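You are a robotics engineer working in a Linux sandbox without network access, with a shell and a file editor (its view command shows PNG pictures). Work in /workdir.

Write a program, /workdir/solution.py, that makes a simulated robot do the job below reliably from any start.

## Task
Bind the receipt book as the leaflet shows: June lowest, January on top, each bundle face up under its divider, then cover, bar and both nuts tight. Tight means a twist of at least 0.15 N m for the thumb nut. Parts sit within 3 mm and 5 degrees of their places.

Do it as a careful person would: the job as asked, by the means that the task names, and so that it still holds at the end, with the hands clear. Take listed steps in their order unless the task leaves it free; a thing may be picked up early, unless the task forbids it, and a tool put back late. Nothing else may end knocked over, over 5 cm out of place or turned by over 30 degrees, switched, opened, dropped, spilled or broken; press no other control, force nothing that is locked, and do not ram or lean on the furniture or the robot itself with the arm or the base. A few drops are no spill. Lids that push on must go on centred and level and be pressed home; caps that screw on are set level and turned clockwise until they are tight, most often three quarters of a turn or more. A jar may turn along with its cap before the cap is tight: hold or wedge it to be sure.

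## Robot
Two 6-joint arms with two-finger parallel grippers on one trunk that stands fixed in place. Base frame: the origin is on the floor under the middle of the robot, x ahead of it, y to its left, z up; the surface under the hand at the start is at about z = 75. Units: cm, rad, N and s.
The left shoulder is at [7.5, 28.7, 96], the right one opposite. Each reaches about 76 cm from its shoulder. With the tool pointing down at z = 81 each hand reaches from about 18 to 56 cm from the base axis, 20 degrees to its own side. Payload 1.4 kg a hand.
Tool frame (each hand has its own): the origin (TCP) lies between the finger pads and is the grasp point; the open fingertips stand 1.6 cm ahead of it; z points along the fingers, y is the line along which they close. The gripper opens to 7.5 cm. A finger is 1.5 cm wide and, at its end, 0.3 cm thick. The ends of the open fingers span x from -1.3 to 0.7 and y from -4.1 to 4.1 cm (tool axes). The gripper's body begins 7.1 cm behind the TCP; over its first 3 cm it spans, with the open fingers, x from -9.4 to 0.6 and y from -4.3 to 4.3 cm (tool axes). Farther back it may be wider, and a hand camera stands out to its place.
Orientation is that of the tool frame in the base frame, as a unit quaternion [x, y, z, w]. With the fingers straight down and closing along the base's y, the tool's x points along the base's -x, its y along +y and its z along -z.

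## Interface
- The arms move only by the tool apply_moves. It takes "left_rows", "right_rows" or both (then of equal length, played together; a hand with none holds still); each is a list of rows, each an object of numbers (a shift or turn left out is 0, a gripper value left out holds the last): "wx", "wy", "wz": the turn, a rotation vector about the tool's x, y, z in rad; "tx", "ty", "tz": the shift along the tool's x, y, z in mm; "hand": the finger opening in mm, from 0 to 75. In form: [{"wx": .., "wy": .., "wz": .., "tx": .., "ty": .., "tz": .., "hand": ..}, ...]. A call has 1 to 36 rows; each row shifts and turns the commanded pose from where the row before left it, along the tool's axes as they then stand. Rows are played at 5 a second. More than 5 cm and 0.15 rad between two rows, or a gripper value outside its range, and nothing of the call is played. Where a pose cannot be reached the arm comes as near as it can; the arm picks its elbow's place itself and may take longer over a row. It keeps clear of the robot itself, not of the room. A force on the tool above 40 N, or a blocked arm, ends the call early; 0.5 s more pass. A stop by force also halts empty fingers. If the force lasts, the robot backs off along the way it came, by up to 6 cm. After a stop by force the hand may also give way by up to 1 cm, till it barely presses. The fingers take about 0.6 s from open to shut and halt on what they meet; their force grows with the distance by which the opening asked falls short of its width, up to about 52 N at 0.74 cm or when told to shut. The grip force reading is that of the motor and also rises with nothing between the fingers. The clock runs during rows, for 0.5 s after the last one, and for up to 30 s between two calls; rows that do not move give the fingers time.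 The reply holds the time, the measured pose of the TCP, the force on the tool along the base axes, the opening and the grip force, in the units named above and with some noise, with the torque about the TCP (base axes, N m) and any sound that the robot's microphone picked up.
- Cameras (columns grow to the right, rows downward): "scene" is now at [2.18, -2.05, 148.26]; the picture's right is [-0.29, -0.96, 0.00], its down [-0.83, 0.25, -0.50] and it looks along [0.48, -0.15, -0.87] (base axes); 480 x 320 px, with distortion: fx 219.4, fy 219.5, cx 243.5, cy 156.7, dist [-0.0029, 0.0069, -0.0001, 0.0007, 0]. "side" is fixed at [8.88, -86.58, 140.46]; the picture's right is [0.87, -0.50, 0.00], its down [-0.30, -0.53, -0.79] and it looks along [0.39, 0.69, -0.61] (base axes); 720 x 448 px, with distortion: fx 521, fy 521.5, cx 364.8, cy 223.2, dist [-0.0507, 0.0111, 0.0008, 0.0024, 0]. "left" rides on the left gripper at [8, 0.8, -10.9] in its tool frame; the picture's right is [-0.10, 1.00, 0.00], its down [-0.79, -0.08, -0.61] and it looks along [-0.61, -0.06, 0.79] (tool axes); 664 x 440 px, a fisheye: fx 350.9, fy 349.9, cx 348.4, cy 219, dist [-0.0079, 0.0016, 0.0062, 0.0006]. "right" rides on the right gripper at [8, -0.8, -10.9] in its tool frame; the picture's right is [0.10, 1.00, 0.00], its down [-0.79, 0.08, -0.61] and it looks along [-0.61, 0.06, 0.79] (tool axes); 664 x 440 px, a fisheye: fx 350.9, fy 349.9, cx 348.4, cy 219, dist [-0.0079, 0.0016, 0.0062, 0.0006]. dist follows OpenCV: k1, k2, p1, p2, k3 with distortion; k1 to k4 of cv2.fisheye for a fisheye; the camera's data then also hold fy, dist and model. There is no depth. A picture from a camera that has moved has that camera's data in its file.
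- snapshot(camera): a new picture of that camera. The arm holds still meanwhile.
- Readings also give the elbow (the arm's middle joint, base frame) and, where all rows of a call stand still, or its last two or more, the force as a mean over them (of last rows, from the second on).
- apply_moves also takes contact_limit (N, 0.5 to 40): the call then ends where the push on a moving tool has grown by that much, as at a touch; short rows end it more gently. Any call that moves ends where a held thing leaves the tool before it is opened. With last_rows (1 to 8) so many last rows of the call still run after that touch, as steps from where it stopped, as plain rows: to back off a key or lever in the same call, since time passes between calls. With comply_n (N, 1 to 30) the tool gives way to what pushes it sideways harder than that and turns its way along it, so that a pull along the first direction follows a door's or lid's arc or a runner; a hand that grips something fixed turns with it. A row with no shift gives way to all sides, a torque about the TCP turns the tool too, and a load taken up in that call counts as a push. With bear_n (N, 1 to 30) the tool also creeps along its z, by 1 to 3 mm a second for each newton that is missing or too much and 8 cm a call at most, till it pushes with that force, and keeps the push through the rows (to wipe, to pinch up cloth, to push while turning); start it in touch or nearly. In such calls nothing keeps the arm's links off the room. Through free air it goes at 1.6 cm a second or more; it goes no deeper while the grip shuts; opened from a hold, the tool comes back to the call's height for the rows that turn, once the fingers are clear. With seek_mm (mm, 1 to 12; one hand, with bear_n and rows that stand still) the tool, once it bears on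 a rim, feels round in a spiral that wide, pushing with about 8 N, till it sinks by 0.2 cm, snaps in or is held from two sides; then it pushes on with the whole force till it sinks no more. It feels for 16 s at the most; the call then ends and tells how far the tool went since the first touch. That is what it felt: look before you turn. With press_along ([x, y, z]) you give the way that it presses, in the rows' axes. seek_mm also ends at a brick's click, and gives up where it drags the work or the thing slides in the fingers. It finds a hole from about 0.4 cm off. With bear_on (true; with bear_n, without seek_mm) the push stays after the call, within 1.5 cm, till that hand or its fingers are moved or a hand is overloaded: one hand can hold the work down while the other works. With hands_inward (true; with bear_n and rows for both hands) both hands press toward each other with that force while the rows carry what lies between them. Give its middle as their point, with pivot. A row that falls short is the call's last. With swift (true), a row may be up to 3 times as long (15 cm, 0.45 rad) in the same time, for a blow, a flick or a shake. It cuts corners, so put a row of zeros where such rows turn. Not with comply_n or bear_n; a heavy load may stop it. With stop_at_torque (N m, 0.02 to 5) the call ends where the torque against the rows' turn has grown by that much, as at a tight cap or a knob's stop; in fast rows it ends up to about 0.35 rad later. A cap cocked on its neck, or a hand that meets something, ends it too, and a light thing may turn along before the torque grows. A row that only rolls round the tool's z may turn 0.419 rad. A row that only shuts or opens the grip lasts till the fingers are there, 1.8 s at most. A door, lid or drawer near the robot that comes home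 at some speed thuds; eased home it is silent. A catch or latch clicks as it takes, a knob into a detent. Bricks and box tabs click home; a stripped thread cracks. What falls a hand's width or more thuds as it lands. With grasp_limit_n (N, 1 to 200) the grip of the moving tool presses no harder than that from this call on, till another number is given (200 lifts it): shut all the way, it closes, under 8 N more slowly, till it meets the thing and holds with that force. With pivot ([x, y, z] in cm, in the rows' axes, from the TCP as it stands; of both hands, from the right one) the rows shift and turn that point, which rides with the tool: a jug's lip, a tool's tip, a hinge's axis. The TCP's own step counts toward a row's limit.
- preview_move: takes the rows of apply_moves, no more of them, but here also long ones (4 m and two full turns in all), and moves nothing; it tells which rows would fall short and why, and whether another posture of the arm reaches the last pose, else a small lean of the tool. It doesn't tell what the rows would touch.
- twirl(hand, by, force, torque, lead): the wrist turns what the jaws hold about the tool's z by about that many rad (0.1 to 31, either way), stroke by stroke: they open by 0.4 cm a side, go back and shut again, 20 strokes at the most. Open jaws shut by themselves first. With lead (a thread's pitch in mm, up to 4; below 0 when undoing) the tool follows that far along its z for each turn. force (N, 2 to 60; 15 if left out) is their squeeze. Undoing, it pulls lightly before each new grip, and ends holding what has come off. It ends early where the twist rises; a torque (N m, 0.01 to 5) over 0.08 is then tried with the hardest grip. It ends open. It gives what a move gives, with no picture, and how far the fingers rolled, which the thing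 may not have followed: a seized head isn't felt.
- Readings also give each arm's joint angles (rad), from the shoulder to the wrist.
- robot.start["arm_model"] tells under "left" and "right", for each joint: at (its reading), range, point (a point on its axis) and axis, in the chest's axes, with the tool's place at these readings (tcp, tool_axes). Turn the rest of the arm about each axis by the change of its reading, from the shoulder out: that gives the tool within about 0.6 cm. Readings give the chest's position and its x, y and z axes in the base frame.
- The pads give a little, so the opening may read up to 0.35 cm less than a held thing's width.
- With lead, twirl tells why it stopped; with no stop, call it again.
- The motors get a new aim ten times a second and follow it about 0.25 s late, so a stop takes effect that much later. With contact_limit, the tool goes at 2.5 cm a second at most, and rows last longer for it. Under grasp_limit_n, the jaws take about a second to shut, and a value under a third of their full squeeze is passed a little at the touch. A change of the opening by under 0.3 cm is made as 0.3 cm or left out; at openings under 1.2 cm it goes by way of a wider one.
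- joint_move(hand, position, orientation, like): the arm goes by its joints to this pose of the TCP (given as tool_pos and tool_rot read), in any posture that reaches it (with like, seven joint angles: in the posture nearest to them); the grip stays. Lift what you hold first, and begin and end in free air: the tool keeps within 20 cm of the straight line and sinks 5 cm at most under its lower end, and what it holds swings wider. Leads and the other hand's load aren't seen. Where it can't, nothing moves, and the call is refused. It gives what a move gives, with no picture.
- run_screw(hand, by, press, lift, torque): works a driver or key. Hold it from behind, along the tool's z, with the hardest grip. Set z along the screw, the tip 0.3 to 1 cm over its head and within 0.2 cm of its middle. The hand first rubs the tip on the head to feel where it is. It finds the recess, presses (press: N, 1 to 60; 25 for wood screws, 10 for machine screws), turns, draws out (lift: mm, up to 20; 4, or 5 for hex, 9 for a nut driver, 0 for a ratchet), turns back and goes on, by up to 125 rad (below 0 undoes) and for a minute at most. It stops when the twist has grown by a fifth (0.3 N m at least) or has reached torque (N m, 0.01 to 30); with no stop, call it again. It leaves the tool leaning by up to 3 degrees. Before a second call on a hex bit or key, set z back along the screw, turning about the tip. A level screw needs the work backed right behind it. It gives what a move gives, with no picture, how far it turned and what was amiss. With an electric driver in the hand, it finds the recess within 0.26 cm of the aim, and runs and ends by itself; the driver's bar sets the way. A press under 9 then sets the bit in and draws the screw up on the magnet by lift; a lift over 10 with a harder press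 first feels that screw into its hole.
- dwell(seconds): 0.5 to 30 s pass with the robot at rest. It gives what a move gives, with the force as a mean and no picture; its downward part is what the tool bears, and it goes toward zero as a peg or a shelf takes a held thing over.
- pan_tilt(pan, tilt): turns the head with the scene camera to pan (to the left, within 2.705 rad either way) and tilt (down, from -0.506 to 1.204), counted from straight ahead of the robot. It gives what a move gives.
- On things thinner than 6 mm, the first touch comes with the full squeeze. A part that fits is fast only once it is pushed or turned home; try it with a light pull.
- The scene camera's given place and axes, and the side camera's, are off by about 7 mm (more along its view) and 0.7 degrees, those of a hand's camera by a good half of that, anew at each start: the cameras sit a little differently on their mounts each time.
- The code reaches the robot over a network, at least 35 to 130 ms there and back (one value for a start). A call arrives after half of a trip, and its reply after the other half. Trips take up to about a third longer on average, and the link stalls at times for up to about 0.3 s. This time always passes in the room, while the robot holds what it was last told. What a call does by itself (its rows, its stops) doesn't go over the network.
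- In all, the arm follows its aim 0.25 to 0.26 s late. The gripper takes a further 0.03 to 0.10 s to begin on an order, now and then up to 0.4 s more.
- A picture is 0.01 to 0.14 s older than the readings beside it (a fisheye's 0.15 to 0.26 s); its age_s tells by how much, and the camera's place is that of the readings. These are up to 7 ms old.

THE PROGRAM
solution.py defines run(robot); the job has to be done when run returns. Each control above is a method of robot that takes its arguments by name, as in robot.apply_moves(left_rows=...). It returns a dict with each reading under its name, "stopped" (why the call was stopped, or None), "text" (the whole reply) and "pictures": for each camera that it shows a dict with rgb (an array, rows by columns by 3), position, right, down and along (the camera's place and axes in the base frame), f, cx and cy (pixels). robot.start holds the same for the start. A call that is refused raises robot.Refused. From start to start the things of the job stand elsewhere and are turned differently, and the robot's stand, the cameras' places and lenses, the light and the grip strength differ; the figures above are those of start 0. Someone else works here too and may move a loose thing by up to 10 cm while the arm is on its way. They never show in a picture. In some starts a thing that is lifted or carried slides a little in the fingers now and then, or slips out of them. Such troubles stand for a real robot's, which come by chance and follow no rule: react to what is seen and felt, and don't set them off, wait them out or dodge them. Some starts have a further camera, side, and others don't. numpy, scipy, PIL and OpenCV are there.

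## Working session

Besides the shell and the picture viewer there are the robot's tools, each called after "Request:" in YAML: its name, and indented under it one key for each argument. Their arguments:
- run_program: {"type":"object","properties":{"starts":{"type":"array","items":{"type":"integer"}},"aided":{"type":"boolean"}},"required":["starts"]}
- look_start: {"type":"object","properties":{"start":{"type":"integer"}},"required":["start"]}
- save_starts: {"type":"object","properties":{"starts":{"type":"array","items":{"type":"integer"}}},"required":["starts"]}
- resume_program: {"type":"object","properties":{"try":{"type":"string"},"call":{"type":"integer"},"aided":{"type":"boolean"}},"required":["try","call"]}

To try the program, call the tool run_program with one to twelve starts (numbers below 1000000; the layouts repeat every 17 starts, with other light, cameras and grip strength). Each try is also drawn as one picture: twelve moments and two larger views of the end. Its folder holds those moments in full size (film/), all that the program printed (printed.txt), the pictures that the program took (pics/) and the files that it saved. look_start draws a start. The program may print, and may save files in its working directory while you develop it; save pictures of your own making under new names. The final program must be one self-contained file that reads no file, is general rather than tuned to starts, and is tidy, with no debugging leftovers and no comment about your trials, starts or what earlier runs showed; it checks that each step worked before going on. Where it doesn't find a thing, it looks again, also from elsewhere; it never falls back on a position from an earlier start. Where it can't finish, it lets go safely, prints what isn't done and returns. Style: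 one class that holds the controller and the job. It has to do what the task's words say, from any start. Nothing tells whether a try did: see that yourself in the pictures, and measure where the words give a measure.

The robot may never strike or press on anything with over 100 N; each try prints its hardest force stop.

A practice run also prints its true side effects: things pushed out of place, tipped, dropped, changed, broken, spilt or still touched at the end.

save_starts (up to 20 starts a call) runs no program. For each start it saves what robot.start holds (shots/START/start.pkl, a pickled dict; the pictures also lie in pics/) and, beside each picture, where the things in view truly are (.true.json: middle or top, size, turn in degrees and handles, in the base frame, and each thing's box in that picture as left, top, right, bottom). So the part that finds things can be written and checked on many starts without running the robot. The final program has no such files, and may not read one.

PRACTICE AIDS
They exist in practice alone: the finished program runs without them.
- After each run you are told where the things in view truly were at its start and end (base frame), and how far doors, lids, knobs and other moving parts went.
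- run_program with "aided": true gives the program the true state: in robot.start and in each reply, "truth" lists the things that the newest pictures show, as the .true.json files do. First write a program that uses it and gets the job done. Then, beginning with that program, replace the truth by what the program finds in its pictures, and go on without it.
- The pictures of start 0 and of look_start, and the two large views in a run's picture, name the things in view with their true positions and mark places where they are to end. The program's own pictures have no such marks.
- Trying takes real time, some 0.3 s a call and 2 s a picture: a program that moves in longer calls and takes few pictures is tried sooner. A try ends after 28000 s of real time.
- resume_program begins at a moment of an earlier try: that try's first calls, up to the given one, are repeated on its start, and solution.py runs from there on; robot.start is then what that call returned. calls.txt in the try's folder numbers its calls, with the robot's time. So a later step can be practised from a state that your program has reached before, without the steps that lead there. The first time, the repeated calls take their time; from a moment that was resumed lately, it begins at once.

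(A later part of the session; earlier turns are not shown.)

```bash
cd /workdir && cat src/a_core.py
```

```text
"""Binds the receipt book: twelve sheets, cover and bar go onto the posts, then both nuts.

Poses are 4 x 4 matrices, lengths are in cm. A part's frame lies in the middle of its top face,
x along it, y toward its holes; a nut's lies in the middle of its head, z away from its collar.
The book's frame lies on the back board, under the stack's middle.
"""
from contextlib import suppress
from functools import lru_cache
from itertools import combinations, product
from types import SimpleNamespace as Record

import cv2
import numpy as np
from numpy.linalg import inv, norm
from scipy.optimize import linear_sum_assignment
from scipy.spatial import ConvexHull
from scipy.spatial.transform import Rotation

MONTHS = ["June", "May", "April", "March", "February", "January"]
FACES = [f"{month} {kind}" for month in MONTHS for kind in ("bundle", "divider")] + ["cover"]
NUTS = ["far nut", "near nut"]
ORDER = FACES + ["bar"] + NUTS
COLOURS = {
    "June bundle": (181, 176, 214), "June divider": (128, 85, 157),
    "May bundle": (179, 205, 230), "May divider": (75, 116, 193),
    "April bundle": (162, 188, 159), "April divider": (90, 168, 95),
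    "March bundle": (231, 221, 163), "March divider": (246, 217, 69),
    "February bundle": (213, 182, 141), "February divider": (240, 144, 72),
    "January bundle": (214, 188, 188), "January divider": (238, 123, 156),
    "cover": (126, 62, 66), "board": (126, 62, 66), "bar": (200, 195, 187),
}
# The months' block letters: width against height, and strokes through points of a 5 by 9 grid.
LETTERS = {
    "A": (0.57, "08 20 48,16 36"), "B": (0.55, "04 34 42 41 30 00 08 38 47 45 34"),
    "E": (0.47, "40 00 08 48,04 44"), "F": (0.46, "40 00 08,04 44"), "J": (0.53, "40 47 38 18 07 05"),
    "M": (0.86, "08 00 10 28 30 40 48"), "N": (0.57, "08 00 48 40"), "P": (0.54, "08 00 30 41 43 34 04"),
    "R": (0.55, "08 00 30 41 43 34 04,34 45 48"), "U": (0.55, "00 07 18 38 47 40"), "Y": (0.52, "00 25 40,25 28"),
}
LABELS = {"board": (-5.0, 5.0, -2.7, 0.3), "cover": (-3.5, 3.5, -2.85, 0.65)}
SIZE = {"sheet": (13.2, 5.8, 0.5), "bundle": (13.2, 5.8, 0.9), "divider": (13.2, 5.8, 0.2),
        "cover": (13.6, 6.0, 0.4), "bar": (12.0, 1.8, 0.4), "board": (15.0, 6.6, 0.7),
        "nut": (2.48, 2.48, 1.0), "brass": (2.48, 2.48, 1.0), "barred": (13.6, 6.0, 0.4)}
DESK, BOOK, TRAY, RISER = 75.0, 75.75, 75.8, 76.7
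POSTS = np.array([[-4.0, 1.8], [4.0, 1.8]])
POST_HEIGHT, POST_RADIUS, HOLE_RADIUS = 8.6, 0.24, 0.35
FINGERTIP = 1.5
# The tool's height on its way over the trays, and over the posts.
LOW, CRUISE = 81.8, 87.3
GRIP_FORCE = {"bundle": 14, "divider": 7, "cover": 14, "bar": 20, "nut": 15}
LEANS = np.radians([12, 8, 16, 4, 20, 0, -5, 24, -10, 28, 32])
# Where round the measured place of the posts a part is tried, one after the other.
PECKS = [(0, 0), (-0.16, 0), (0.16, 0), (0, 0.16), (0, -0.16), (-0.3, 0), (0.3, 0),
         (-0.18, 0.2), (0.18, -0.2), (0.18, 0.2), (-0.18, -0.2), (0, 0.32), (0, -0.32)]
# How far a fitted pose may stray from the expected one (shifts, then turns).
ROUGH = (0.7, 0.7, 0.4, 0.02, 0.02, 0.05)
HELD = (0.6, 0.25, 0.35, 0.05, 0.1, 0.04)
HELD_NUT = (0.12, 0.12, 0.25, 0.005, 0.005, 0.001)
AT_HEIGHT = (0.5, 0.5, 0.01, 0.005, 0.005, 0.001)
LOOSE = (0.7, 0.7, 0.6, 0.15, 0.12, 0.08)
JOINTS = [0, 1, 3, 4, 5, 6]
UP = np.array([0.0, 0.0, 1.0])

# An arm's errors: joint offsets, sag of shoulder and elbow, its own mount, its camera's mount.
ERROR_MEAN = np.r_[np.zeros(6), 0.005, 0.005, np.zeros(12)]
ERROR_SPREAD = np.r_[[0.02] * 3, [0.06] * 3, 0.005, 0.005, [1.0] * 3, [0.015] * 3, [0.35] * 3, [0.006] * 3]
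# How far each link trails its command, and the part of that which the readings miss (rad).
LAG = np.array([4.0, 2.5, 2.0, 2.0, 3.5, 4.0]) * 1e-3
PLAY = np.array([2.0, 0.0, 0.0, 0.0, 0.8, 0.8]) * 1e-3
# The joints' stiffness (N cm a rad).
STIFFNESS = np.array([9000, 10000, 7000, 1100, 1100, 900])
# The plate that carries the arms.
PLATE = np.array([(x, y, z) for x in (5.0, 15.5) for y in (-45.0, 45.0) for z in (80.0, 85.0)])


# ---------------------------------------------------------------- poses and kinematics

def pose_of(vector):
    """The pose with this shift and rotation vector; also for many at once."""
    vector = np.asarray(vector, float)
    pose = np.zeros(vector.shape[:-1] + (4, 4))
    turn = Rotation.from_rotvec(vector[..., 3:].reshape(-1, 3)).as_matrix()
    pose[..., :3, :3] = turn.reshape(vector.shape[:-1] + (3, 3))
    pose[..., :3, 3], pose[..., 3, 3] = vector[..., :3], 1
    return pose


def vector_of(pose):
    turn = Rotation.from_matrix(pose[..., :3, :3].reshape(-1, 3, 3)).as_rotvec()
    return np.concatenate([pose[..., :3, 3], turn.reshape(pose.shape[:-2] + (3,))], -1)


def at(x=0.0, y=0.0, z=0.0, yaw=0.0):
    c, s = np.cos(yaw), np.sin(yaw)
    return np.array([[c, -s, 0, x], [s, c, 0, y], [0, 0, 1, z], [0, 0, 0, 1.0]])


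def pitched(angle):
    return pose_of([0, 0, 0, 0, angle, 0])


def tool_at(x=0.0, y=0.0, z=0.0, yaw=0.0, lean=0.0, roll=0.0):
    """A tool pose with the fingers down, their tips leaning forward by lean."""
    tilt = np.eye(4)
    tilt[:3, :3] = Rotation.from_euler("YX", [np.pi - lean, roll]).as_matrix()
    return at(x, y, z, yaw) @ tilt


def carry(pose, points):
    return np.asarray(points) @ pose[:3, :3].T + pose[:3, 3]


def yaw_of(pose):
    return np.arctan2(-pose[0, 1], pose[1, 1])


def tilt_of(pose):
    return np.arccos(np.clip(pose[2, 2], -1, 1))


def lean_of(grip):
    return np.arctan2(-grip[2, 0], -grip[2, 2])


def apart(a, b):
    return norm(a[:2, 3] - b[:2, 3])


def level(pose, z=None):
    return at(pose[0, 3], pose[1, 3], pose[2, 3] if z is None else z, yaw_of(pose))


def between(a, b, share):
    pose = a @ pose_of(np.r_[0, 0, 0, share * vector_of(inv(a) @ b)[3:]])
    pose[:3, 3] = a[:3, 3] + share * (b[:3, 3] - a[:3, 3])
    return pose


def frame(axes, position):
    pose = np.eye(4)
    pose[:3, :3], pose[:3, 3] = Rotation.from_matrix(np.transpose(axes)).as_matrix(), position
    return pose


def make_arm(start, side):
    model, chest = start["arm_model"][side], frame(start["chest axes"], start["chest position"])
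    points = carry(chest, np.array(model["point"])[JOINTS])
    axes = np.array(model["axis"])[JOINTS] @ chest[:3, :3].T
    screws = np.zeros((6, 4, 4))
    for screw, point, axis in zip(screws, points, axes / norm(axes, axis=1)[:, None]):
        screw[:3, :3], screw[:3, 3] = np.cross(np.eye(3), axis), np.cross(point, axis)
    home, picture = chest @ frame(model["tool_axes"], model["tcp"]), start["pictures"][side]
    camera = frame([picture["right"], picture["down"], picture["along"]], picture["position"])
    angles = np.array(model["at"])[JOINTS]
    return Record(side=side, sign=1 if side == "left" else -1, screws=screws, home=home, zero=angles,
                  limits=np.array(model["range"])[JOINTS], base=at(*points[0]), mount=inv(home) @ camera,
                  errors=ERROR_MEAN.copy(), angles=angles, aim=angles, command=home,
                  lag=np.zeros(6), gap=7.5, holds=None, grip=None)


def read_pose(arm, angles):
    """The tool's pose as the robot reckons it from its joints."""
    turn = (angles - arm.zero)[..., None, None]
    steps = np.eye(4) + np.sin(turn) * arm.screws + (1 - np.cos(turn)) * (arm.screws @ arm.screws)
    pose = arm.home
    for joint in range(5, -1, -1):
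        pose = steps[..., joint, :, :] @ pose
    return pose


def true_pose(arm, angles, errors=None):
    """The tool's pose with the arm's errors taken into account."""
    errors = arm.errors if errors is None else errors
    forearm = angles[..., 1] + angles[..., 2]
    elbow_load = 5.1 * np.sin(forearm - 0.24) + 1.6 * np.sin(forearm + angles[..., 3])
    actual = angles + errors[..., :6]
    actual[..., 1] += errors[..., 6] * (elbow_load + 8.5 * np.sin(angles[..., 1]))
    actual[..., 2] += errors[..., 7] * elbow_load
    return arm.base @ pose_of(errors[..., 8:14]) @ inv(arm.base) @ read_pose(arm, actual)


def lead_for(arm, angles, force):
    """How far the joints' commands must lie beyond these angles for the tool to push with this force."""
    places = read_pose(arm, angles + 1e-4 * np.eye(7, 6, -1))[:, :3, 3]
    return (places[1:] - places[0]) / 1e-4 @ force / STIFFNESS


def camera_mount(arm, errors=None):
    return arm.mount @ pose_of((arm.errors if errors is None else errors)[..., 14:])


def bearing(arm, pose):
    return np.arctan2(*(pose - arm.base)[1::-1, 3])


def solve_angles(arm, goal, angles=None, forward=true_pose, margin=0.05):
    """Joint angles within the limits that come nearest to the goal, and by how much they miss."""
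    if angles is None:
        angles = np.array([bearing(arm, goal), 0.6, 1.6, 0.8, 1.57, -yaw_of(at(yaw=-bearing(arm, goal)) @ goal)])
    low, high = arm.limits[:, 0] + margin * np.array([1, 1, 10, 1, 1, 1]), arm.limits[:, 1] - margin
    scale = np.array([1, 1, 1, 20, 20, 20])
    for _ in range(25):
        misses = vector_of(inv(goal) @ forward(arm, angles + 1e-4 * np.eye(7, 6, -1))) * scale
        slope = (misses[1:] - misses[0]) / 1e-4
        step = -np.linalg.solve(slope @ slope.T + 0.1 * np.eye(6), slope @ misses[0])
        angles = np.clip(angles + step * 0.3 / max(0.3, abs(step).max()), low, high)
        if norm(misses[0]) < 0.02:
            break
    return angles, norm(misses[0])


def reaches(arm, *goals):
    """Whether the arm gets to all these poses with its camera clear of the robot's plate and its own foot."""
    for goal in goals:
        angles, miss = solve_angles(arm, goal, margin=0.06)
        for camera, room in ((read_pose(arm, angles) @ arm.mount, 0.0), (goal @ arm.mount, 0.7)):
            over_plate = camera[0, 3] + room < 19.3 and camera[2, 3] + room < 86.9
            if miss > 0.02 or over_plate or apart(camera, arm.base) + room < 10:
                return False
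    return True


def within_reach(arm, goal):
    """The goal, drawn toward the middle of the arm's workspace as far as that is needed."""
    middle = tool_at(34, 24 * arm.sign, goal[2, 3], lean=0.4)
    poses = (between(goal, middle, share) for share in np.linspace(0, 1, 21))
    return next((pose for pose in poses if reaches(arm, pose)), middle)


def turning_range(arm, nut, grip):
    """The widest stretch of turns about a nut's axis over which the arm keeps this grip with reach to spare."""
    stretches = [[]]
    for turn in 0.15 * np.arange(-10, 11):
        if reaches(arm, nut @ at(1.0, yaw=turn) @ grip):
            stretches[-1].append(turn)
        else:
            stretches.append([])
    widest = max(stretches, key=len) or [0.0]
    return widest[0], widest[-1]


def rows_between(a, b, limits=(4.8, 0.145)):
    whole = vector_of(inv(a) @ b)
    count = int(max(norm(whole[:3]) / limits[0], norm(whole[3:]) / limits[1])) + 1
    poses = [between(a, b, k / count) for k in range(count + 1)]
    steps = [vector_of(inv(p) @ q) * [10, 10, 10, 1, 1, 1] for p, q in zip(poses, poses[1:])]
    return [dict(zip(("tx", "ty", "tz", "wx", "wy", "wz"), step.tolist())) for step in steps]


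# ---------------------------------------------------------------- what things look like

def line(a, b, spacing=0.4):
    """Points along an edge, each followed by the edge's direction."""
    a, b = np.array(a, float), np.array(b, float)
    count = max(2, int(norm(b - a) / spacing))
    shares = (np.arange(count)[:, None] + 0.5) / count
    return np.c_[a + shares * (b - a), np.tile((b - a) / norm(b - a), (count, 1))]


def arc(x, y, z, radius, start=0.0, sweep=2 * np.pi, count=12):
    turn = start + sweep * (np.arange(count) + 0.5) / count
    c, s = np.cos(turn), np.sin(turn)
    return np.c_[x + radius * c, y + radius * s, z + 0 * c, np.sign(sweep) * np.c_[-s, c, 0 * c]]


def rectangle(x0, x1, y0, y1, z=0.0):
    ends = [(x0, y0, z), (x1, y0, z), (x1, y1, z), (x0, y1, z)]
    return [line(ends[i - 1], ends[i]) for i in range(4)]


def corners(kind):
    length, width, height = SIZE[kind]
    middle = -0.6 if kind == "board" else 0.0
    return np.array([(middle + x * length / 2, y * width / 2, z)
                     for z in (0, -height) for x, y in ((-1, -1), (1, -1), (1, 1), (-1, 1))])


def nut_edges(eye):
    radius, front, rise = SIZE["nut"][0] / 2, np.arctan2(eye[1], eye[0]), eye[2] / norm(eye)
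    way, flank = np.copysign(1, rise), radius * np.array([-np.sin(front), np.cos(front), 0])
    groups = [arc(0, 0, -0.62 * way, radius - 0.02, front - 1.2 * way, 2.4 * way, 10),
              np.vstack([line(k * (flank - 0.6 * UP), k * (flank + 0.6 * UP), 0.25) for k in (1, -1)])]
    if abs(rise) > 0.25:
        groups += [arc(0, 0, 0.6 * way, radius, front + (k + 0.5) * np.pi / 2, way * np.pi / 2, 8) for k in range(4)]
        groups += [arc(0, 0, 0.6 if rise > 0 else -1, 0.295, 0, -2 * way * np.pi)]
    else:
        groups += [arc(0, 0, 0.6 * way, radius, front + 1.2 * way, -2.4 * way, 10)]
    if rise < 0.25:
        groups += [arc(0, 0, -1, 0.7, 0, -2 * np.pi)]
    return [("side", group) for group in groups]


def edges(kind, eye):
    """The edges of a thing that show from the eye, in named groups, in the thing's frame."""
    if kind == "fingers":
        inner = [(0.59, 0, 1.5), (-0.46, 0, 1.5), (-1.7, 0, 0.16), (-2.63, 0, -1.3), (-4.07, 0, -3.6)]
        outer = [(0.59, 0, 1.5), (0.59, 0.26, 1.5), (0.7, 0.67, -1.33), (0.76, 1.56, -3.6)]
        paths = [(np.array(path) + [0, 3.75, 0]) * [1, side, 1] for path in (inner, outer) for side in (1, -1)]
        return [("side", np.vstack([line(a, b, 0.2) for a, b in zip(path, path[1:])])) for path in paths]
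    if kind == "nut":
        return nut_edges(eye)
    if kind == "posts":
        groups = []
        for x, y in POSTS:
            tip = np.array([x, y, POST_HEIGHT - POST_RADIUS])
            sight = (eye - tip) / norm(eye - tip)
            right = np.cross(UP, sight) / norm(sight[:2])
            plane = np.array([right, np.cross(sight, right), sight])
            cap = arc(0, 0, 0, POST_RADIUS, 0, np.pi, 8)
            a, b = tip + POST_RADIUS * right, tip - POST_RADIUS * right
            groups.append(("tip", np.vstack([np.c_[tip + cap[:, :3] @ plane, cap[:, 3:] @ plane],
                                             line(a - 1.2 * UP, a, 0.2), line(b, b - 1.2 * UP, 0.2)])))
            groups.append(("shank", np.vstack([line(a - 8 * UP, a - 1.4 * UP), line(b - 1.4 * UP, b - 8 * UP)])))
        return groups
    if kind == "barred":
        cover, bar = edges("cover", UP), rectangle(-5.5, 3.5, 0.9, 2.7, SIZE["bar"][2])
        return cover[:3] + cover[-1:] + [("side", np.vstack(bar[1::2]))]
    box = corners(kind)
    (x0, y0, bottom), (x1, y1, _) = box.min(0), box.max(0)
    groups = [("side", side) for side in rectangle(x0, x1, y0, y1)]
    if kind != "sheet":
        groups += [("foot", foot[::2]) for foot in rectangle(x0, x1, y0, y1, bottom)
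                   if np.cross(foot[0, 3:], UP) @ (eye - foot[0, :3]) * -bottom > 0.006 * eye @ eye]
    if kind != "board":
        groups += [("hole", arc(x, 0 if kind == "bar" else y, 0, HOLE_RADIUS, 0, -2 * np.pi)) for x, y in POSTS]
    if kind in LABELS:
        groups.append(("label", np.vstack(rectangle(*LABELS[kind]))))
    return groups


@lru_cache(None)
def print_on(name):
    """Spots on a part's face, and how bright its print makes them."""
    if name in LABELS:
        x, y = np.mgrid[-6.3:6.4:0.3, -2.6:(0.7 if name == "cover" else 2.7):0.3].reshape(2, -1)
        x0, x1, y0, y1 = LABELS[name]
        return np.c_[x, y, 0 * x], 1.0 * ((x0 < x) & (x < x1) & (y0 < y) & (y < y1))
    month, kind = name.split()
    letters, ink = [LETTERS[letter] for letter in month[:3].upper()], np.zeros((140, 240), np.float32)
    total = sum(width for width, _ in letters)
    left = 1.2 - total / 2
    for width, strokes in letters:
        for stroke in strokes.split(","):
            path = np.array([[int(digit) for digit in point] for point in stroke.split()])
            path = path * [(width - 0.26) / 4, 0.105] + [left + 0.13, 0.28]
            cv2.polylines(ink, [np.int32(100 * path)], False, 1.0, 19)
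        left += width
    middle, height = (5.25, 1.56) if kind == "bundle" else (0.0, min(1.9, 3.5 / total))
    down, right = np.mgrid[3:140:7, 1:240:7].reshape(2, -1)
    spots = np.c_[middle + height * (70 - down) / 100, -0.8 + height * (120 - right) / 100, 0 * down]
    white = kind == "divider" and month not in ("February", "March")
    return spots, cv2.GaussianBlur(ink, (0, 0), 5)[down, right] * (1 if white else -1)


def gripper_hulls(gap):
    """The fingers and the gripper's body as convex bodies in the tool's frame."""
    finger = np.array([(0.6, 0, 1.5), (-0.5, 0, 1.5), (0.6, 0.3, 1.5), (-1.7, 0, 0.2),
                       (-2.7, 0, -1.3), (0.7, 0, -1.3), (0.7, 0.7, -1.3)])
    root = np.r_[finger[4:], [(-6.5, 0, -7), (0.7, 0, -7), (0.7, 2.6, -5.1), (0.7, 2.6, -7)]]
    body = np.array([(x, y, z) for x, z in ((0.7, -6.2), (-7.6, -6.2), (-9.4, -7.1), (-9.4, -16), (0.7, -16))
                     for y in (-5.0, 5.0)])
    return [(hull + [0, gap / 2, 0]) * [1, side, 1] for hull in (finger, root) for side in (1, -1)] + [body]


# ---------------------------------------------------------------- pictures

def make_view(picture):
    rgb = np.ascontiguousarray(picture["rgb"])
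    return Record(rgb=rgb, clear=np.ones(rgb.shape[:2], np.uint8), fisheye=picture.get("model") == "fisheye",
                  focal=np.array([picture["f"], picture.get("fy", picture["f"])]),
                  centre=np.array([picture["cx"], picture["cy"]]), dist=picture.get("dist", np.zeros(5)),
                  pose=frame([picture["right"], picture["down"], picture["along"]], picture["position"]))


def project(view, points):
    """The pixels of points given in the camera's frame."""
    flat, depth, k = points[..., :2], points[..., 2], view.dist
    radius = norm(flat, axis=-1) + 1e-9
    if view.fisheye:
        angle = np.arctan2(radius, depth)
        bent = angle * np.polyval([k[3], k[2], k[1], k[0], 1], angle ** 2)
    else:
        slope = radius / np.maximum(depth, radius / 3)
        bent = slope * np.polyval([k[1], k[0], 1], slope ** 2)
    return flat * (bent / radius)[..., None] * view.focal + view.centre


def sample(image, pixels, method=cv2.INTER_LINEAR):
    grid = np.asarray(pixels, np.float32)
    values = cv2.remap(image, grid.reshape(len(grid), -1, 2), None, method)
    return values.reshape(grid.shape[:-1] + image.shape[2:])


def without(view, hulls):
    """The view with all that lies behind these convex bodies (in the base frame) masked out."""
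    rows, columns = view.clear.shape
    flat = (np.dstack(np.meshgrid(np.arange(0.5, columns, 2), np.arange(0.5, rows, 2))) - view.centre) / view.focal
    radius = norm(flat, axis=2) + 1e-9
    rays = np.dstack([flat, radius / np.tan(radius) if view.fisheye else np.ones_like(radius)])
    hidden = np.zeros(radius.shape, bool)
    for hull in hulls:
        walls = ConvexHull(np.r_[[[0, 0, 0]], carry(inv(view.pose), hull)]).equations
        walls = walls[abs(walls[:, 3]) < 1e-6, :3]
        if len(walls):
            hidden |= (rays @ walls.T < 0).all(2)
    hidden = cv2.resize(hidden.astype(np.uint8), view.clear.shape[::-1], interpolation=cv2.INTER_NEAREST)
    clear = view.clear * (1 - cv2.dilate(hidden, np.ones((7, 7))))
    cv2.rectangle(clear, (0, 0), clear.shape[::-1], 0, 8)
    return Record(**{**vars(view), "clear": clear})


def values_at(view, pose, spots):
    pixels = project(view, carry(inv(view.pose) @ pose, spots))
    return sample(view.rgb, pixels).astype(float), sample(view.clear, pixels) > 0


def likeness(view, pose, name):
    """How well a face shows this part's print (up to 1; 0 if hidden), less a little for a wrong colour."""
    spots, bright = print_on(name)
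    values, seen = values_at(view, pose, spots)
    grey, bright = values[seen].mean(1), bright[seen]
    printed = np.cov(grey, bright)[0, 1] / (bright.std() * np.hypot(grey.std(), 2) + 1e-6) if seen.mean() > 0.6 else 0.0
    margin = ((-6, -5, 5, 6), (-2, -1, 0)) if name == "cover" else ((-6, -5, *range(-3, 4), 5, 6), (1.4, 1.9, 2.4))
    values, seen = values_at(view, pose, list(product(*margin, [0])))
    if not seen.any():
        return printed
    colour, known = chroma(np.median(values[seen], 0)), chroma(COLOURS[name])
    paleness = np.clip(colour @ known / (known @ known), 0.4, 1.5)
    return printed - 2.0 * norm(colour - paleness * known)


def chroma(rgb):
    logs = np.log(np.asarray(rgb) + 10.0)
    return logs - logs.mean(-1, keepdims=True)


def outline_scores(flat, clear, kind, turns, fine):
    """How well the thing's outline fits at each cell of a plan view, for each of the turns."""
    slope = (cv2.Sobel(flat, -1, 1, 0) + 1j * cv2.Sobel(flat, -1, 0, 1)) / 8
    energy = (abs(slope) ** 2).sum(2)
    field = (slope ** 2).sum(2) * clear / (energy + 20 + 0.3 * cv2.GaussianBlur(energy, (0, 0), 2))
    rim = int((SIZE[kind][0] / 2 + 1.8) * fine)
    for turn in turns:
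        kernel = np.zeros((2 * rim + 1, 2 * rim + 1), complex)
        for name, group in edges(kind, UP):
            if name != "foot":
                cells = np.round(carry(at(yaw=turn), group[:, :3]) * fine).astype(int) + rim
                normal = (group[:, 4] - 1j * group[:, 3]) * np.exp(1j * turn)
                np.add.at(kernel, (cells[:, 1], cells[:, 0]), normal ** 2 / len(group) ** 0.7)
        kernel /= abs(kernel).sum()
        score = cv2.filter2D(field.real.copy(), -1, kernel.real) + cv2.filter2D(field.imag.copy(), -1, kernel.imag)
        yield turn, score / np.maximum(cv2.filter2D(clear, -1, abs(kernel)), 0.7)


def brass_scores(flat, clear, fine):
    """How much more brassy than its surroundings a spot of a nut's size is at each cell of a plan view."""
    tint = chroma(flat) @ [0, 1, -1]
    spot, round_it = (cv2.GaussianBlur(tint * clear, (0, 0), size * fine)
                      / np.maximum(cv2.GaussianBlur(clear, (0, 0), size * fine), least)
                      for size, least in ((0.8, 0.95), (1.8, 0.2)))
    yield 0.0, 4 * (spot - round_it)


def detect(view, kind, around, span, turns, count):
    """The likeliest poses of the thing in the plane of around, within span of it."""
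    fine, face = 6.0 if SIZE[kind][1] < 3 else 4.0, 0.6 if kind == "nut" else 0.0
    cells = int((span + SIZE[kind][0] / 2 + 1.8) * fine)
    steps = np.arange(-cells, cells + 1) / fine
    pixels = project(view, carry(inv(view.pose) @ around, np.dstack(np.meshgrid(steps, steps, [face]))))
    flat = cv2.GaussianBlur(sample(cv2.GaussianBlur(view.rgb, (0, 0), 1.0), pixels).astype(np.float32), (0, 0), 0.6)
    clear = cv2.erode(sample(view.clear, pixels), np.ones((3, 3))).astype(np.float32)
    scores = brass_scores(flat, clear, fine) if kind == "brass" else outline_scores(flat, clear, kind, turns, fine)
    best, best_turn = np.zeros(clear.shape), np.zeros(clear.shape)
    for turn, score in scores:
        best_turn[score > best], best = turn, np.maximum(best, score)
    peaks = (best == cv2.dilate(best, np.ones((7, 7)))) & (best > 0.2)
    peaks &= np.maximum.outer(abs(steps), abs(steps)) <= span
    found = sorted(np.argwhere(peaks), key=lambda cell: -best[tuple(cell)])[:count]
    return [Record(pose=around @ at(steps[column], steps[row], 0, best_turn[row, column]), score=best[row, column])
            for row, column in found]


def fit(view, shape, pose, spread, radii=(6, 3, 2), prior=None):
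    """Draws a pose onto the edges in the picture, held to the prior by spread (in its own axes).

    The result tells which share of each group of edges was seen and matched, and holds the
    picture's evidence alone as a linear term for the calibration.
    """
    image = cv2.GaussianBlur(view.rgb.astype(np.float32), (0, 0), 0.7)
    prior = inv(view.pose) @ (pose if prior is None else prior)
    relative, bloom = inv(view.pose) @ pose, 0.0
    groups = edges(shape, inv(relative)[:3, 3]) if isinstance(shape, str) else shape
    model = np.vstack([group for _, group in groups])
    member = np.concatenate([[k] * len(group) for k, (_, group) in enumerate(groups)])
    points, stiffness = model[:, :3], 1 / np.r_[spread, 0.3]
    nudges = pose_of(1e-4 * np.eye(7, 6, -1))
    for radius in radii:
        pixels = project(view, carry(relative, points))
        along = project(view, carry(relative, points + 0.01 * model[:, 3:])) - pixels
        along /= norm(along, axis=1)[:, None] + 1e-12
        normal, offsets = along[:, ::-1] * [-1, 1], np.arange(-radius - 1, radius + 1.1, 0.5)
        rays = pixels[:, None] + offsets[:, None] * normal[:, None]
        seen = sample(view.clear, pixels) > 0
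        profile = sum(sample(image, rays + k * along[:, None], cv2.INTER_CUBIC) for k in (-1, 0, 1)) / 3
        contrast = norm(profile[:, 2:] - profile[:, :-2], axis=2)
        before, here, after = contrast[:, :-2], contrast[:, 1:-1], contrast[:, 2:]
        peak = (here >= before) & (here > after) & (here > 4) & (sample(view.clear, rays[:, 2:-2]) > 0)
        places = offsets[2:-2] + 0.25 * (before - after) / np.minimum(before - 2 * here + after, -1e-6) * peak
        merit = peak * seen[:, None] * here / (here + 8) * np.sqrt(here / (here.max(1, keepdims=True) + 1e-6))
        for width in radius * np.array([0.8, 0.5, 0.35, 0.3]):
            moved = relative @ nudges
            shifts = ((project(view, points @ moved[:, :3, :3].swapaxes(1, 2) + moved[:, None, :3, 3]) - pixels)
                      * normal).sum(2)
            gaps = shifts[0, :, None] + bloom - places
            weights = merit / (1 + (gaps / width) ** 2) ** 2
            chosen = np.arange(len(points)), weights.argmax(1)
            rows = np.c_[(shifts[1:] - shifts[0]).T / 1e-4, np.ones(len(points)), gaps[chosen]]
            rows *= (np.sqrt(weights[chosen]) / max(0.8, width))[:, None]
            drift = np.r_[vector_of(inv(prior) @ relative), bloom]
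            system = np.r_[rows, np.c_[np.diag(stiffness), stiffness * drift]]
            step = -np.linalg.lstsq(system[:, :7], system[:, 7], rcond=None)[0]
            relative, bloom = relative @ pose_of(step[:6]), bloom + step[6]
    sideways = norm(sample(image, rays[:, 2:-2][chosen] + along) - sample(image, rays[:, 2:-2][chosen] - along), axis=1)
    matched = seen & (merit[chosen] > 0.2) & (abs(gaps[chosen]) < 0.9) & (sideways < 1.2 * here[chosen])
    counted = np.array([(seen[member == k].mean(), matched[member == k].mean())
                        for k, (name, _) in enumerate(groups) if name not in ("foot", "shank")])
    system[:, 7] += system[:, :7] @ step
    evidence = np.linalg.qr(np.r_[system[:-7], system[-1:]][:, [6, 0, 1, 2, 3, 4, 5, 7]], mode="r")[1:7, 1:]
    return Record(pose=view.pose @ relative, relative=relative, evidence=evidence, matched=matched,
                  seen=counted[:, 0].mean(), quality=counted[:, 1].sum() / max(counted[:, 0].sum(), 1.0),
                  worst=min([hit / shown for shown, hit in counted if shown > 0.4], default=0.0),
                  pixels=pixels, vis=seen,  #D
                  strain=norm(stiffness[:6] * drift[:6]))


def grip_for(kind, lean, shift=0.0, yaw=0.0):
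    """The tool's pose, in the thing's frame, that takes it by its edges."""
    depth = {"bundle": 0.8, "nut": 0.5}.get(kind, SIZE[kind][2] + 0.4)
    return at(yaw=yaw) @ tool_at(shift, 0, -depth, lean=lean) @ at(z=-FINGERTIP)


def middle_height(nut):
    """How far the middle of a nut in this pose lies above what it rests on."""
    up, out = np.cos(tilt_of(nut)), np.sin(tilt_of(nut))
    return max(0.6 * abs(up) + 1.24 * out, up + 0.7 * out)


def pinches(nut):
    """Grips across the head of a fallen nut that keep the hand off what it lies on and off the risers."""
    tips = list(product((-0.5, 0.6), (-2.4, 2.4), [0]))
    hand = np.vstack(gripper_hulls(opening_for("nut"))[2:])
    for yaw, lean in product(np.radians(range(0, 360, 10)), np.radians(range(-175, 181, 5))):
        middle = tool_at(yaw=yaw, lean=lean)
        steep = -(nut @ middle)[2, 2]
        room = carry(nut @ middle, tips)[:, 2].min() - nut[2, 3] + middle_height(nut)
        if steep > 0.74 and room > 0:
            grip = middle @ at(z=min(0.4, (room + 0.1) / steep) - FINGERTIP)
            if carry(nut @ grip, hand)[:, 2].min() > RISER + 0.3:
                yield grip


def opening_for(kind):
    return min(7.5, SIZE[kind][1] + 1.8)


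def facing(arm, kind, pose):
    """The pose; that of an upright nut, which may be held from any side, is turned to suit the arm."""
    return at(*pose[:3, 3], bearing(arm, pose)) if kind == "nut" and tilt_of(pose) < 0.1 else pose


def on_posts(thing, underside):
    """A thing's pose in the book's frame with its holes round the posts."""
    x, y = {"bar": POSTS.mean(0), "near nut": POSTS[0], "far nut": POSTS[1]}.get(thing.name, (0, 0))
    return at(x, y, underside + SIZE[thing.kind][2])


def clear_of_posts(tool):
    """Whether the gripper's body stays above the posts' tips; the tool is given in the book's frame."""
    tips = carry(inv(tool), np.c_[POSTS, [POST_HEIGHT] * 2])
    return ((tips[:, 0] > 1.4) | (tips[:, 2] > -5.9)).all()


def clear_of_book(tool, room=0.7, gap=7.5):
    """Whether the open hand and its camera stay off the book; the tool is given in the book's frame."""
    hulls = gripper_hulls(gap) + [np.array(list(product((5, 11), (-3, 3), (-8.5, -13))))]
    points = carry(tool, [(a + b) / 2 for hull in hulls for a, b in product(hull, hull)])
    return (abs(points - [-0.6, 0, 0]) > np.add([7.5, 3.3, POST_HEIGHT + 0.5], room)).any(1).all()


def in_the_way(spot, kind, thing):
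    """Whether the thing lies where a part of this kind would come to lie on the spot."""
    if thing.pose is None:
        return False
    outline = carry(inv(spot) @ thing.pose, corners(thing.kind))[:, :2]
    room = np.array(SIZE[kind][:2]) / 2 + 1.2
    return ((outline.min(0) < room) & (outline.max(0) > -room)).all()
```

```bash
cd /workdir && cat src/b_map.py src/c_job.py
```

```text
# ---------------------------------------------------------------- calibration and naming

def rest_height(kind):
    return {"board": DESK, "nut": TRAY}.get(kind, RISER) + SIZE[kind][2]


def calibrate(arms, sightings):
    """Adjusts the arms' errors and the sighted things' poses till the pictures agree."""
    things = list({id(s.thing): s.thing for s in sightings if s.thing}.values())
    columns = {id(arm): 20 * k + np.arange(20) for k, arm in enumerate(arms)}
    columns.update({id(thing): 40 + 6 * k + np.arange(6) for k, thing in enumerate(things)})
    state = np.concatenate([arm.errors for arm in arms] + [vector_of(thing.pose) for thing in things])
    mean = np.concatenate([ERROR_MEAN] * 2 + [vector_of(level(t.pose, rest_height(t.kind))) for t in things])
    spread = np.concatenate([ERROR_SPREAD] * 2
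                            + [(50, 50, 0.4 if t.kind == "sheet" else 0.05, 0.003, 0.003, 1) for t in things])
    nudges = 1e-5 * np.eye(27, 26, -1)
    for tolerance in (1e4, 300, 50, 15, 10):
        normal, pull = np.diag(spread ** -2.0), (state - mean) / spread ** 2
        for s in sightings:
            arm, used = s.view.arm, columns[id(s.view.arm)]
            errors = state[used] + nudges[:, :20]
            relative = inv(camera_mount(arm, errors))
            if s.thing:
                used = np.r_[used, columns[id(s.thing)]]
                place = pose_of(state[used[20:]] + nudges[:, 20:])
                relative = relative @ inv(true_pose(arm, s.view.angles, errors)) @ place
            root, rest = s.fit.evidence[:, :6], s.fit.evidence[:, 6]
            noise = root * ([0.08] * 3 + [0.004] * 3)
            whiten = inv(np.linalg.cholesky(np.eye(6) + noise @ noise.T))
            misses = (vector_of(inv(s.fit.relative) @ relative) @ root.T + rest) @ whiten.T
            slope = (misses[1:len(used) + 1] - misses[0]) / 1e-5
            weight = 1 / (1 + misses[0] @ misses[0] / tolerance)
            normal[np.ix_(used, used)] += weight * slope @ slope.T
            pull[used] += weight * slope @ misses[0]
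        state = state - np.linalg.solve(normal, pull)
    for arm in arms:
        arm.errors = state[columns[id(arm)]]
    for thing in things:
        thing.pose = pose_of(state[columns[id(thing)]])


def looked_at(view, z):
    """The middle of what the view shows at this height."""
    sight = view.pose[:3, :3] @ [0, -0.15 * view.fisheye, 1]
    return at(*(view.pose[:3, 3] + sight * (z - view.pose[2, 3]) / min(sight[2], -0.3)))


def upright(view):
    """The pose of a camera whose tilt is still unknown: the one from which the sheets look right."""
    trials = []
    for roll in 0.06 * np.arange(-2, 3):
        for pitch in 0.04 * np.arange(-5, 6):
            trial = Record(**{**vars(view), "pose": pose_of([0, 0, 0, roll, pitch, 0]) @ view.pose})
            trial.pose[:3, 3] = view.pose[:3, 3]
            found = detect(trial, "sheet", looked_at(trial, rest_height("sheet")), 20, 0.07 * np.arange(-3, 4), 4)
            trials.append((sum(f.score for f in found), trial.pose))
    return max(trials, key=lambda trial: trial[0])[1]


def best_fit(view, kind, poses, spread, searches=((6, 3, 2),), least=0.66):
    fits = [fit(view, kind, pose, spread, radii) for pose, radii in product(poses, searches)]
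    fits = [f for f in fits if f.seen > 0.45 and f.quality > least and f.strain < 5]
    return max(fits, key=lambda f: f.quality - 0.01 * f.strain, default=None)


def locate(view, kind, pose, span, spread, least=0.66):
    """The thing's pose in the picture, if it lies about where it is expected."""
    turns = [0.0] if kind == "nut" else 0.05 * np.arange(-3, 4)
    poses = [found.pose for found in detect(view, kind, pose, span, turns, 3)]
    return best_fit(view, kind, poses + [pose], spread, ((6, 3, 2), (12, 6, 3, 2)), least)


def locate_nut(views, place):
    """The pose of a nut that lies at about this place, whichever way up, by all of these views."""
    guesses = [[found.pose for kind in ("nut", "brass") for found in detect(view, kind, place, 1.8, [0.0], 1)] + [place]
               for view in views]
    flat, askew = [(0, 0), (np.pi, 0)], product(np.pi / 6 * np.arange(1, 6), np.pi / 6 * np.arange(12))
    best, quality = None, 0.55
    for tip, yaw in [*flat, *askew]:
        spread, doubt = (ROUGH, 0.0) if (tip, yaw) in flat else (LOOSE, 0.05 + 0.1 * abs(np.cos(tip)))
        turn = at(yaw=yaw) @ pitched(tip)
        fits = [best_fit(view, "nut", [pose @ turn for pose in poses], spread, [(9, 5, 3, 2)], 0.4)
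                for view, poses in zip(views, guesses)]
        if all(fits) and np.mean([f.quality for f in fits]) - doubt > quality:
            best, quality = fits, np.mean([f.quality for f in fits]) - doubt
        if tip and quality > 0.8:
            break
    if not best:
        return None
    sights = [(f.pose - view.pose)[:3, 3] for f, view in zip(best, views)]
    weights = [np.eye(3) - 0.99 * np.outer(sight, sight) / (sight @ sight) for sight in sights]
    middle = np.linalg.solve(sum(weights), sum(weight @ f.pose[:3, 3] for weight, f in zip(weights, best)))
    axis = sum(f.pose[:3, 2] for f in best)
    tip, yaw = np.arctan2(norm(axis[:2]), axis[2]), np.arctan2(axis[1], axis[0])
    if np.sin(tip) < 0.2:
        tip, yaw = np.pi * round(tip / np.pi), 0.0
    return Record(pose=at(*middle, yaw) @ pitched(tip), quality=quality)


def slid_to(view, pose, z):
    """The pose, moved along the line of sight to the given height."""
    sight = (pose - view.pose)[:3, 3]
    return at(*sight * (z - pose[2, 3]) / sight[2]) @ pose


def make_thing(name, pose=None):
    return Record(name=name, kind=name.split()[-1], pose=pose, origin=pose, lost=pose is None, misses=0, decoys=[])


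def has_fallen(thing):
    return thing.kind == "nut" and tilt_of(thing.pose) > 0.1


class Binder:
    """The controller and the job."""

    def __init__(self, robot):
        self.robot = robot
        self.arms = [make_arm(robot.start, side) for side in ("left", "right")]
        self.things = {}
        self.stack = []
        self.done = []
        self.free_spots = []
        self.book_seen_by = None

    # ------------------------------------------------------------ moving

    def rows_to(self, arm, goals, pace=3.0, spin=0.11, push=(0, 0, 0)):
        """Rows that ease the tool through these true poses, leading each joint by its lag and for the push (N)."""
        poses = [true_pose(arm, arm.aim), *goals]
        legs = np.array([vector_of(inv(a) @ b) for a, b in zip(poses, goals)])
        lengths = np.maximum(norm(legs[:, :3], axis=1) / pace, norm(legs[:, 3:], axis=1) / spin)
        ends = np.r_[0, np.cumsum(lengths + 1e-6)]
        times = np.linspace(0, 1, int(ends[-1] + 2.7))[1:]
        rows = []
        for place in np.interp(ends[-1] * (times - 0.05 * np.sin(2 * np.pi * times)), ends, np.arange(len(poses))):
            leg = min(int(place), len(goals) - 1)
            angles = solve_angles(arm, between(poses[leg], poses[leg + 1], place - leg), arm.aim, margin=0.04)[0]
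            arm.lag, arm.aim = np.clip(arm.lag + 8 * (angles - arm.aim), -LAG, LAG), angles
            before, arm.command = arm.command, read_pose(arm, angles + arm.lag + lead_for(arm, angles, push))
            rows += rows_between(before, arm.command)
        return rows

    def play(self, arm, rows, free=True, **options):
        """Plays the rows and returns why they were stopped, if so. In free air the arm's droop is learnt."""
        for first in range(0, len(rows), 36):
            reply = self.robot.apply_moves(**{arm.side + "_rows": rows[first:first + 36]}, **options)
            upset = reply["stopped"] or any("reach" in key or "short" in key for key in reply)
            if upset:
                break
        angles = np.array(reply[arm.side + "_joint angles"])[JOINTS]
        pose = read_pose(arm, angles)
        pose[:3, 3] = reply[arm.side + "_tool_pos"]
        angles = solve_angles(arm, pose, angles, read_pose, -0.01)[0]
        arm.angles, arm.gap = angles - PLAY * arm.lag / LAG, reply[arm.side + "_finger_gap"]
        arm.force = np.array(reply[arm.side + "_force"])
        arm.torque = np.array(reply[arm.side + "_ft_torque"])  #D
        if upset:
            arm.command, arm.aim = pose, angles - arm.lag
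        elif free:
            arm.aim = arm.aim + 0.6 * (arm.angles - arm.aim)
            arm.command = read_pose(arm, arm.aim + arm.lag)
        return reply["stopped"]

    def move(self, arm, *goals, free=True, **speeds):
        stopped = self.play(arm, self.rows_to(arm, goals, **speeds), free)
        if stopped:
            raise RuntimeError(f"the {arm.side} hand was stopped: {stopped}")
        if arm.holds and arm.gap < SIZE[arm.holds.kind][1] - 0.9:
            raise RuntimeError(f"the {arm.holds.name} slipped out of the fingers")

    def sink(self, arm, goal, drop, within):
        """Comes down to the goal through free air in short steps, each corrected by the readings."""
        for _ in range(3):
            for height in np.linspace(drop, 0, 4):
                self.move(arm, at(z=height) @ goal, pace=0.6)
            miss = inv(level(goal)) @ level(self.tool(arm))
            if norm(miss[:2, 3]) < within and abs(yaw_of(miss)) < within / 4:
                break

    def travel(self, arm, goal):
        """Goes up, across and down to the goal: over the posts, but low over the trays with a load."""
        start, ways = self.tool(arm), []
        steps = int(apart(start, goal) / 2)
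        stations = [between(start, goal, k / max(steps, 1)) for k in range(steps + 1)]
        for leg in zip(stations, stations[1:]):
            places = [inv(self.things["board"].pose) @ at(z=LOW - way[2, 3]) @ way for way in leg if self.things]
            low = places and all(clear_of_book(p, 2.0) and (abs(p[:2, 3]) > [18, 10.5]).any() for p in places)
            for way in leg:
                height = max(LOW if low else CRUISE, 0 if arm.holds else way[2, 3])
                ways.append(at(max(0, 26 - way[0, 3]), 0, height - way[2, 3]) @ way)
        self.move(arm, *ways, goal)

    def park(self, arm):
        rest = tool_at(26, 34 * arm.sign, 93)
        if apart(self.tool(arm), rest) > 4 or self.tool(arm)[2, 3] < 90:
            self.travel(arm, rest)

    def make_room(self, arm):
        self.park(self.arms[arm is self.arms[0]])

    def arm_near(self, pose):
        return min(self.arms, key=lambda arm: apart(arm.base, pose))

    def tool(self, arm):
        return true_pose(arm, arm.angles)

    def shut(self, arm, force):
        self.play(arm, [{"hand": 0.0}, {}], False, grasp_limit_n=force)

    def open(self, arm, gap=7.5):
        arm.holds = None
        for _ in range(3):
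            if abs(arm.gap - gap) > 0.31:
                self.play(arm, [{"hand": 10 * gap}], False)

    # ------------------------------------------------------------ looking

    def look(self, arm):
        self.play(arm, [{}], False)
        view = make_view(self.robot.snapshot(camera=arm.side)["pictures"][arm.side])
        tool = self.tool(arm)
        view.arm, view.angles, view.pose = arm, arm.angles, tool @ camera_mount(arm)
        return without(view, [carry(tool, hull) for hull in gripper_hulls(arm.gap)] + [PLATE])

    def look_from(self, arm, goal, shift=np.eye(4)):
        """A view from as near to this tool pose as the robot's plate, the book and the arm's reach allow."""
        hidden = max(0.0, 18.0 - (goal @ arm.mount)[0, 3])
        goal = shift @ at(hidden) @ goal @ pitched(0.04 * hidden)
        while not clear_of_book(inv(self.things["board"].pose) @ goal):
            goal = at(z=1.0) @ goal
        self.make_room(arm)
        self.travel(arm, within_reach(arm, goal))
        self.open(arm)
        return self.look(arm)

    def discover(self, view, marks, first):
        """Sightings of the board and of any sheets in the view; new ones join the marks."""
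        if first:
            view.pose = upright(view)
        fits = [(kind, best_fit(view, kind, [found.pose], (1.0, 1.0, 1.0, 0.04, 0.04, 0.06)))
                for kind, count in (("board", 3), ("sheet", 16))
                for found in detect(view, kind, looked_at(view, rest_height(kind)), 26, 0.06 * np.arange(-4, 5), count)]
        sightings = []
        for kind, found in sorted((pair for pair in fits if pair[1]), key=lambda pair: -pair[1].quality):
            if (found.seen < 0.65 or found.quality < 0.75 or found.worst < 0.45
                    or any(apart(s.fit.pose, found.pose) < 5 for s in sightings)):
                continue
            looks = np.array([likeness(view, found.pose, name) for name in (["board"] if kind == "board" else FACES)])
            if looks.max() < (max(0.45, likeness(view, found.pose, "cover")) if kind == "board" else 0.1):
                continue
            known = [m for m in marks if m.kind == kind
                     and apart(m.pose, found.pose) < (7 if np.mean(m.looks, 0).argmax() == looks.argmax() else 3)]
            if not known:
                known = [Record(kind=kind, pose=found.pose, looks=[])]
                marks += known
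            known[0].looks.append(looks)
            sightings.append(Record(view=view, thing=known[0], fit=found))
        return sightings

    def survey_poses(self, arm, marks):
        """Views from high up, then from all sides of what has been found so far."""
        for y, z, yaw, lean, roll in ((20, 99, 0, 0.05, 0), (10, 96, -0.4, 0.15, -0.1), (24, 96, 0.35, 0.1, 0.1)):
            yield tool_at(28, y * arm.sign, z, yaw * arm.sign, lean, roll * arm.sign)
        for x, y, z, yaw, lean, roll in ((-9, 2, 91, 0, 0.1, 0), (-12, 26, 89, 0, -0.1, 0),
                                         (-2, 30, 88, 0.4, 0.25, 0.15), (4, 16, 87, 0, 0.0, -0.15),
                                         (-14, 18, 88, -0.6, 0.35, 0), (-7, 2, 89, 0.3, 0.25, 0.2)):
            boards = [m for m in marks if m.kind == "board"]
            middle = max(boards, key=lambda m: len(m.looks)).pose[:2, 3] if boards else (42, 0)
            ahead = max(0, 27 - middle[0] - x)
            yield within_reach(arm, tool_at(middle[0] + x + ahead, middle[1] + y * arm.sign, z,
                                            yaw * arm.sign, lean - ahead / 20, roll * arm.sign))

    def survey(self):
        """Finds the things and, from the same pictures, the errors of both arms and their cameras."""
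        marks, views, sightings, fingers = [], [], [], []
        for arm in self.arms[::-1]:
            self.make_room(arm)
            self.open(arm)
            for pose in self.survey_poses(arm, marks):
                self.move(arm, pose)
                views.append(self.look(arm))
                sightings += self.discover(views[-1], marks, sum(s.view.arm is arm for s in sightings) < 3)
                calibrate(self.arms, sightings)
            mean = np.mean([view.rgb for view in views if view.arm is arm], 0).astype(np.uint8)
            view = Record(**{**vars(views[-1]), "rgb": mean, "pose": arm.mount, "clear": np.ones_like(views[-1].clear)})
            fingers.append(Record(view=view, thing=None, fit=fit(view, "fingers", np.eye(4), [0.4] * 3 + [0.01] * 3,
                                                                 (24, 12, 6, 3, 2))))
        self.name_marks(marks)
        for _ in range(2):
            calibrate(self.arms, sightings + fingers)
            sightings = []
            for view in views:
                view.pose = true_pose(view.arm, view.angles) @ camera_mount(view.arm)
                near = [t for t in self.things.values() if apart(t.pose, looked_at(view, TRAY)) < 22]
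                sightings += [Record(view=view, thing=t, fit=locate(view, t.kind, t.pose, 2.0, ROUGH)) for t in near]
            sightings = [s for s in sightings if s.fit]
        calibrate(self.arms, sightings + fingers)
        self.views = views  #D

    def name_marks(self, marks):
        merged = []
        for mark in sorted(marks, key=lambda m: -len(m.looks)):
            same = [m for m in merged if apart(m.pose, mark.pose) < 4]
            if not same:
                merged.append(mark)
            elif same[0].kind == mark.kind:
                same[0].looks += mark.looks
        sheets = [m for m in merged if m.kind == "sheet"]
        boards = [m for m in merged if m.kind == "board"]
        if not boards or not sheets:
            raise RuntimeError("the back board and the sheets were not found")
        looks = np.array([np.average(m.looks, 0, np.max(m.looks, 1) ** 6) for m in sheets])
        pairs = [(FACES[n], sheets[k]) for k, n in zip(*linear_sum_assignment(-looks)) if looks[k, n] > 0.3]
        self.looks = looks  #D
        for name, mark in [("board", boards[0])] + pairs:
            self.things[name] = make_thing(name, level(mark.pose, rest_height(name.split()[-1])))
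```

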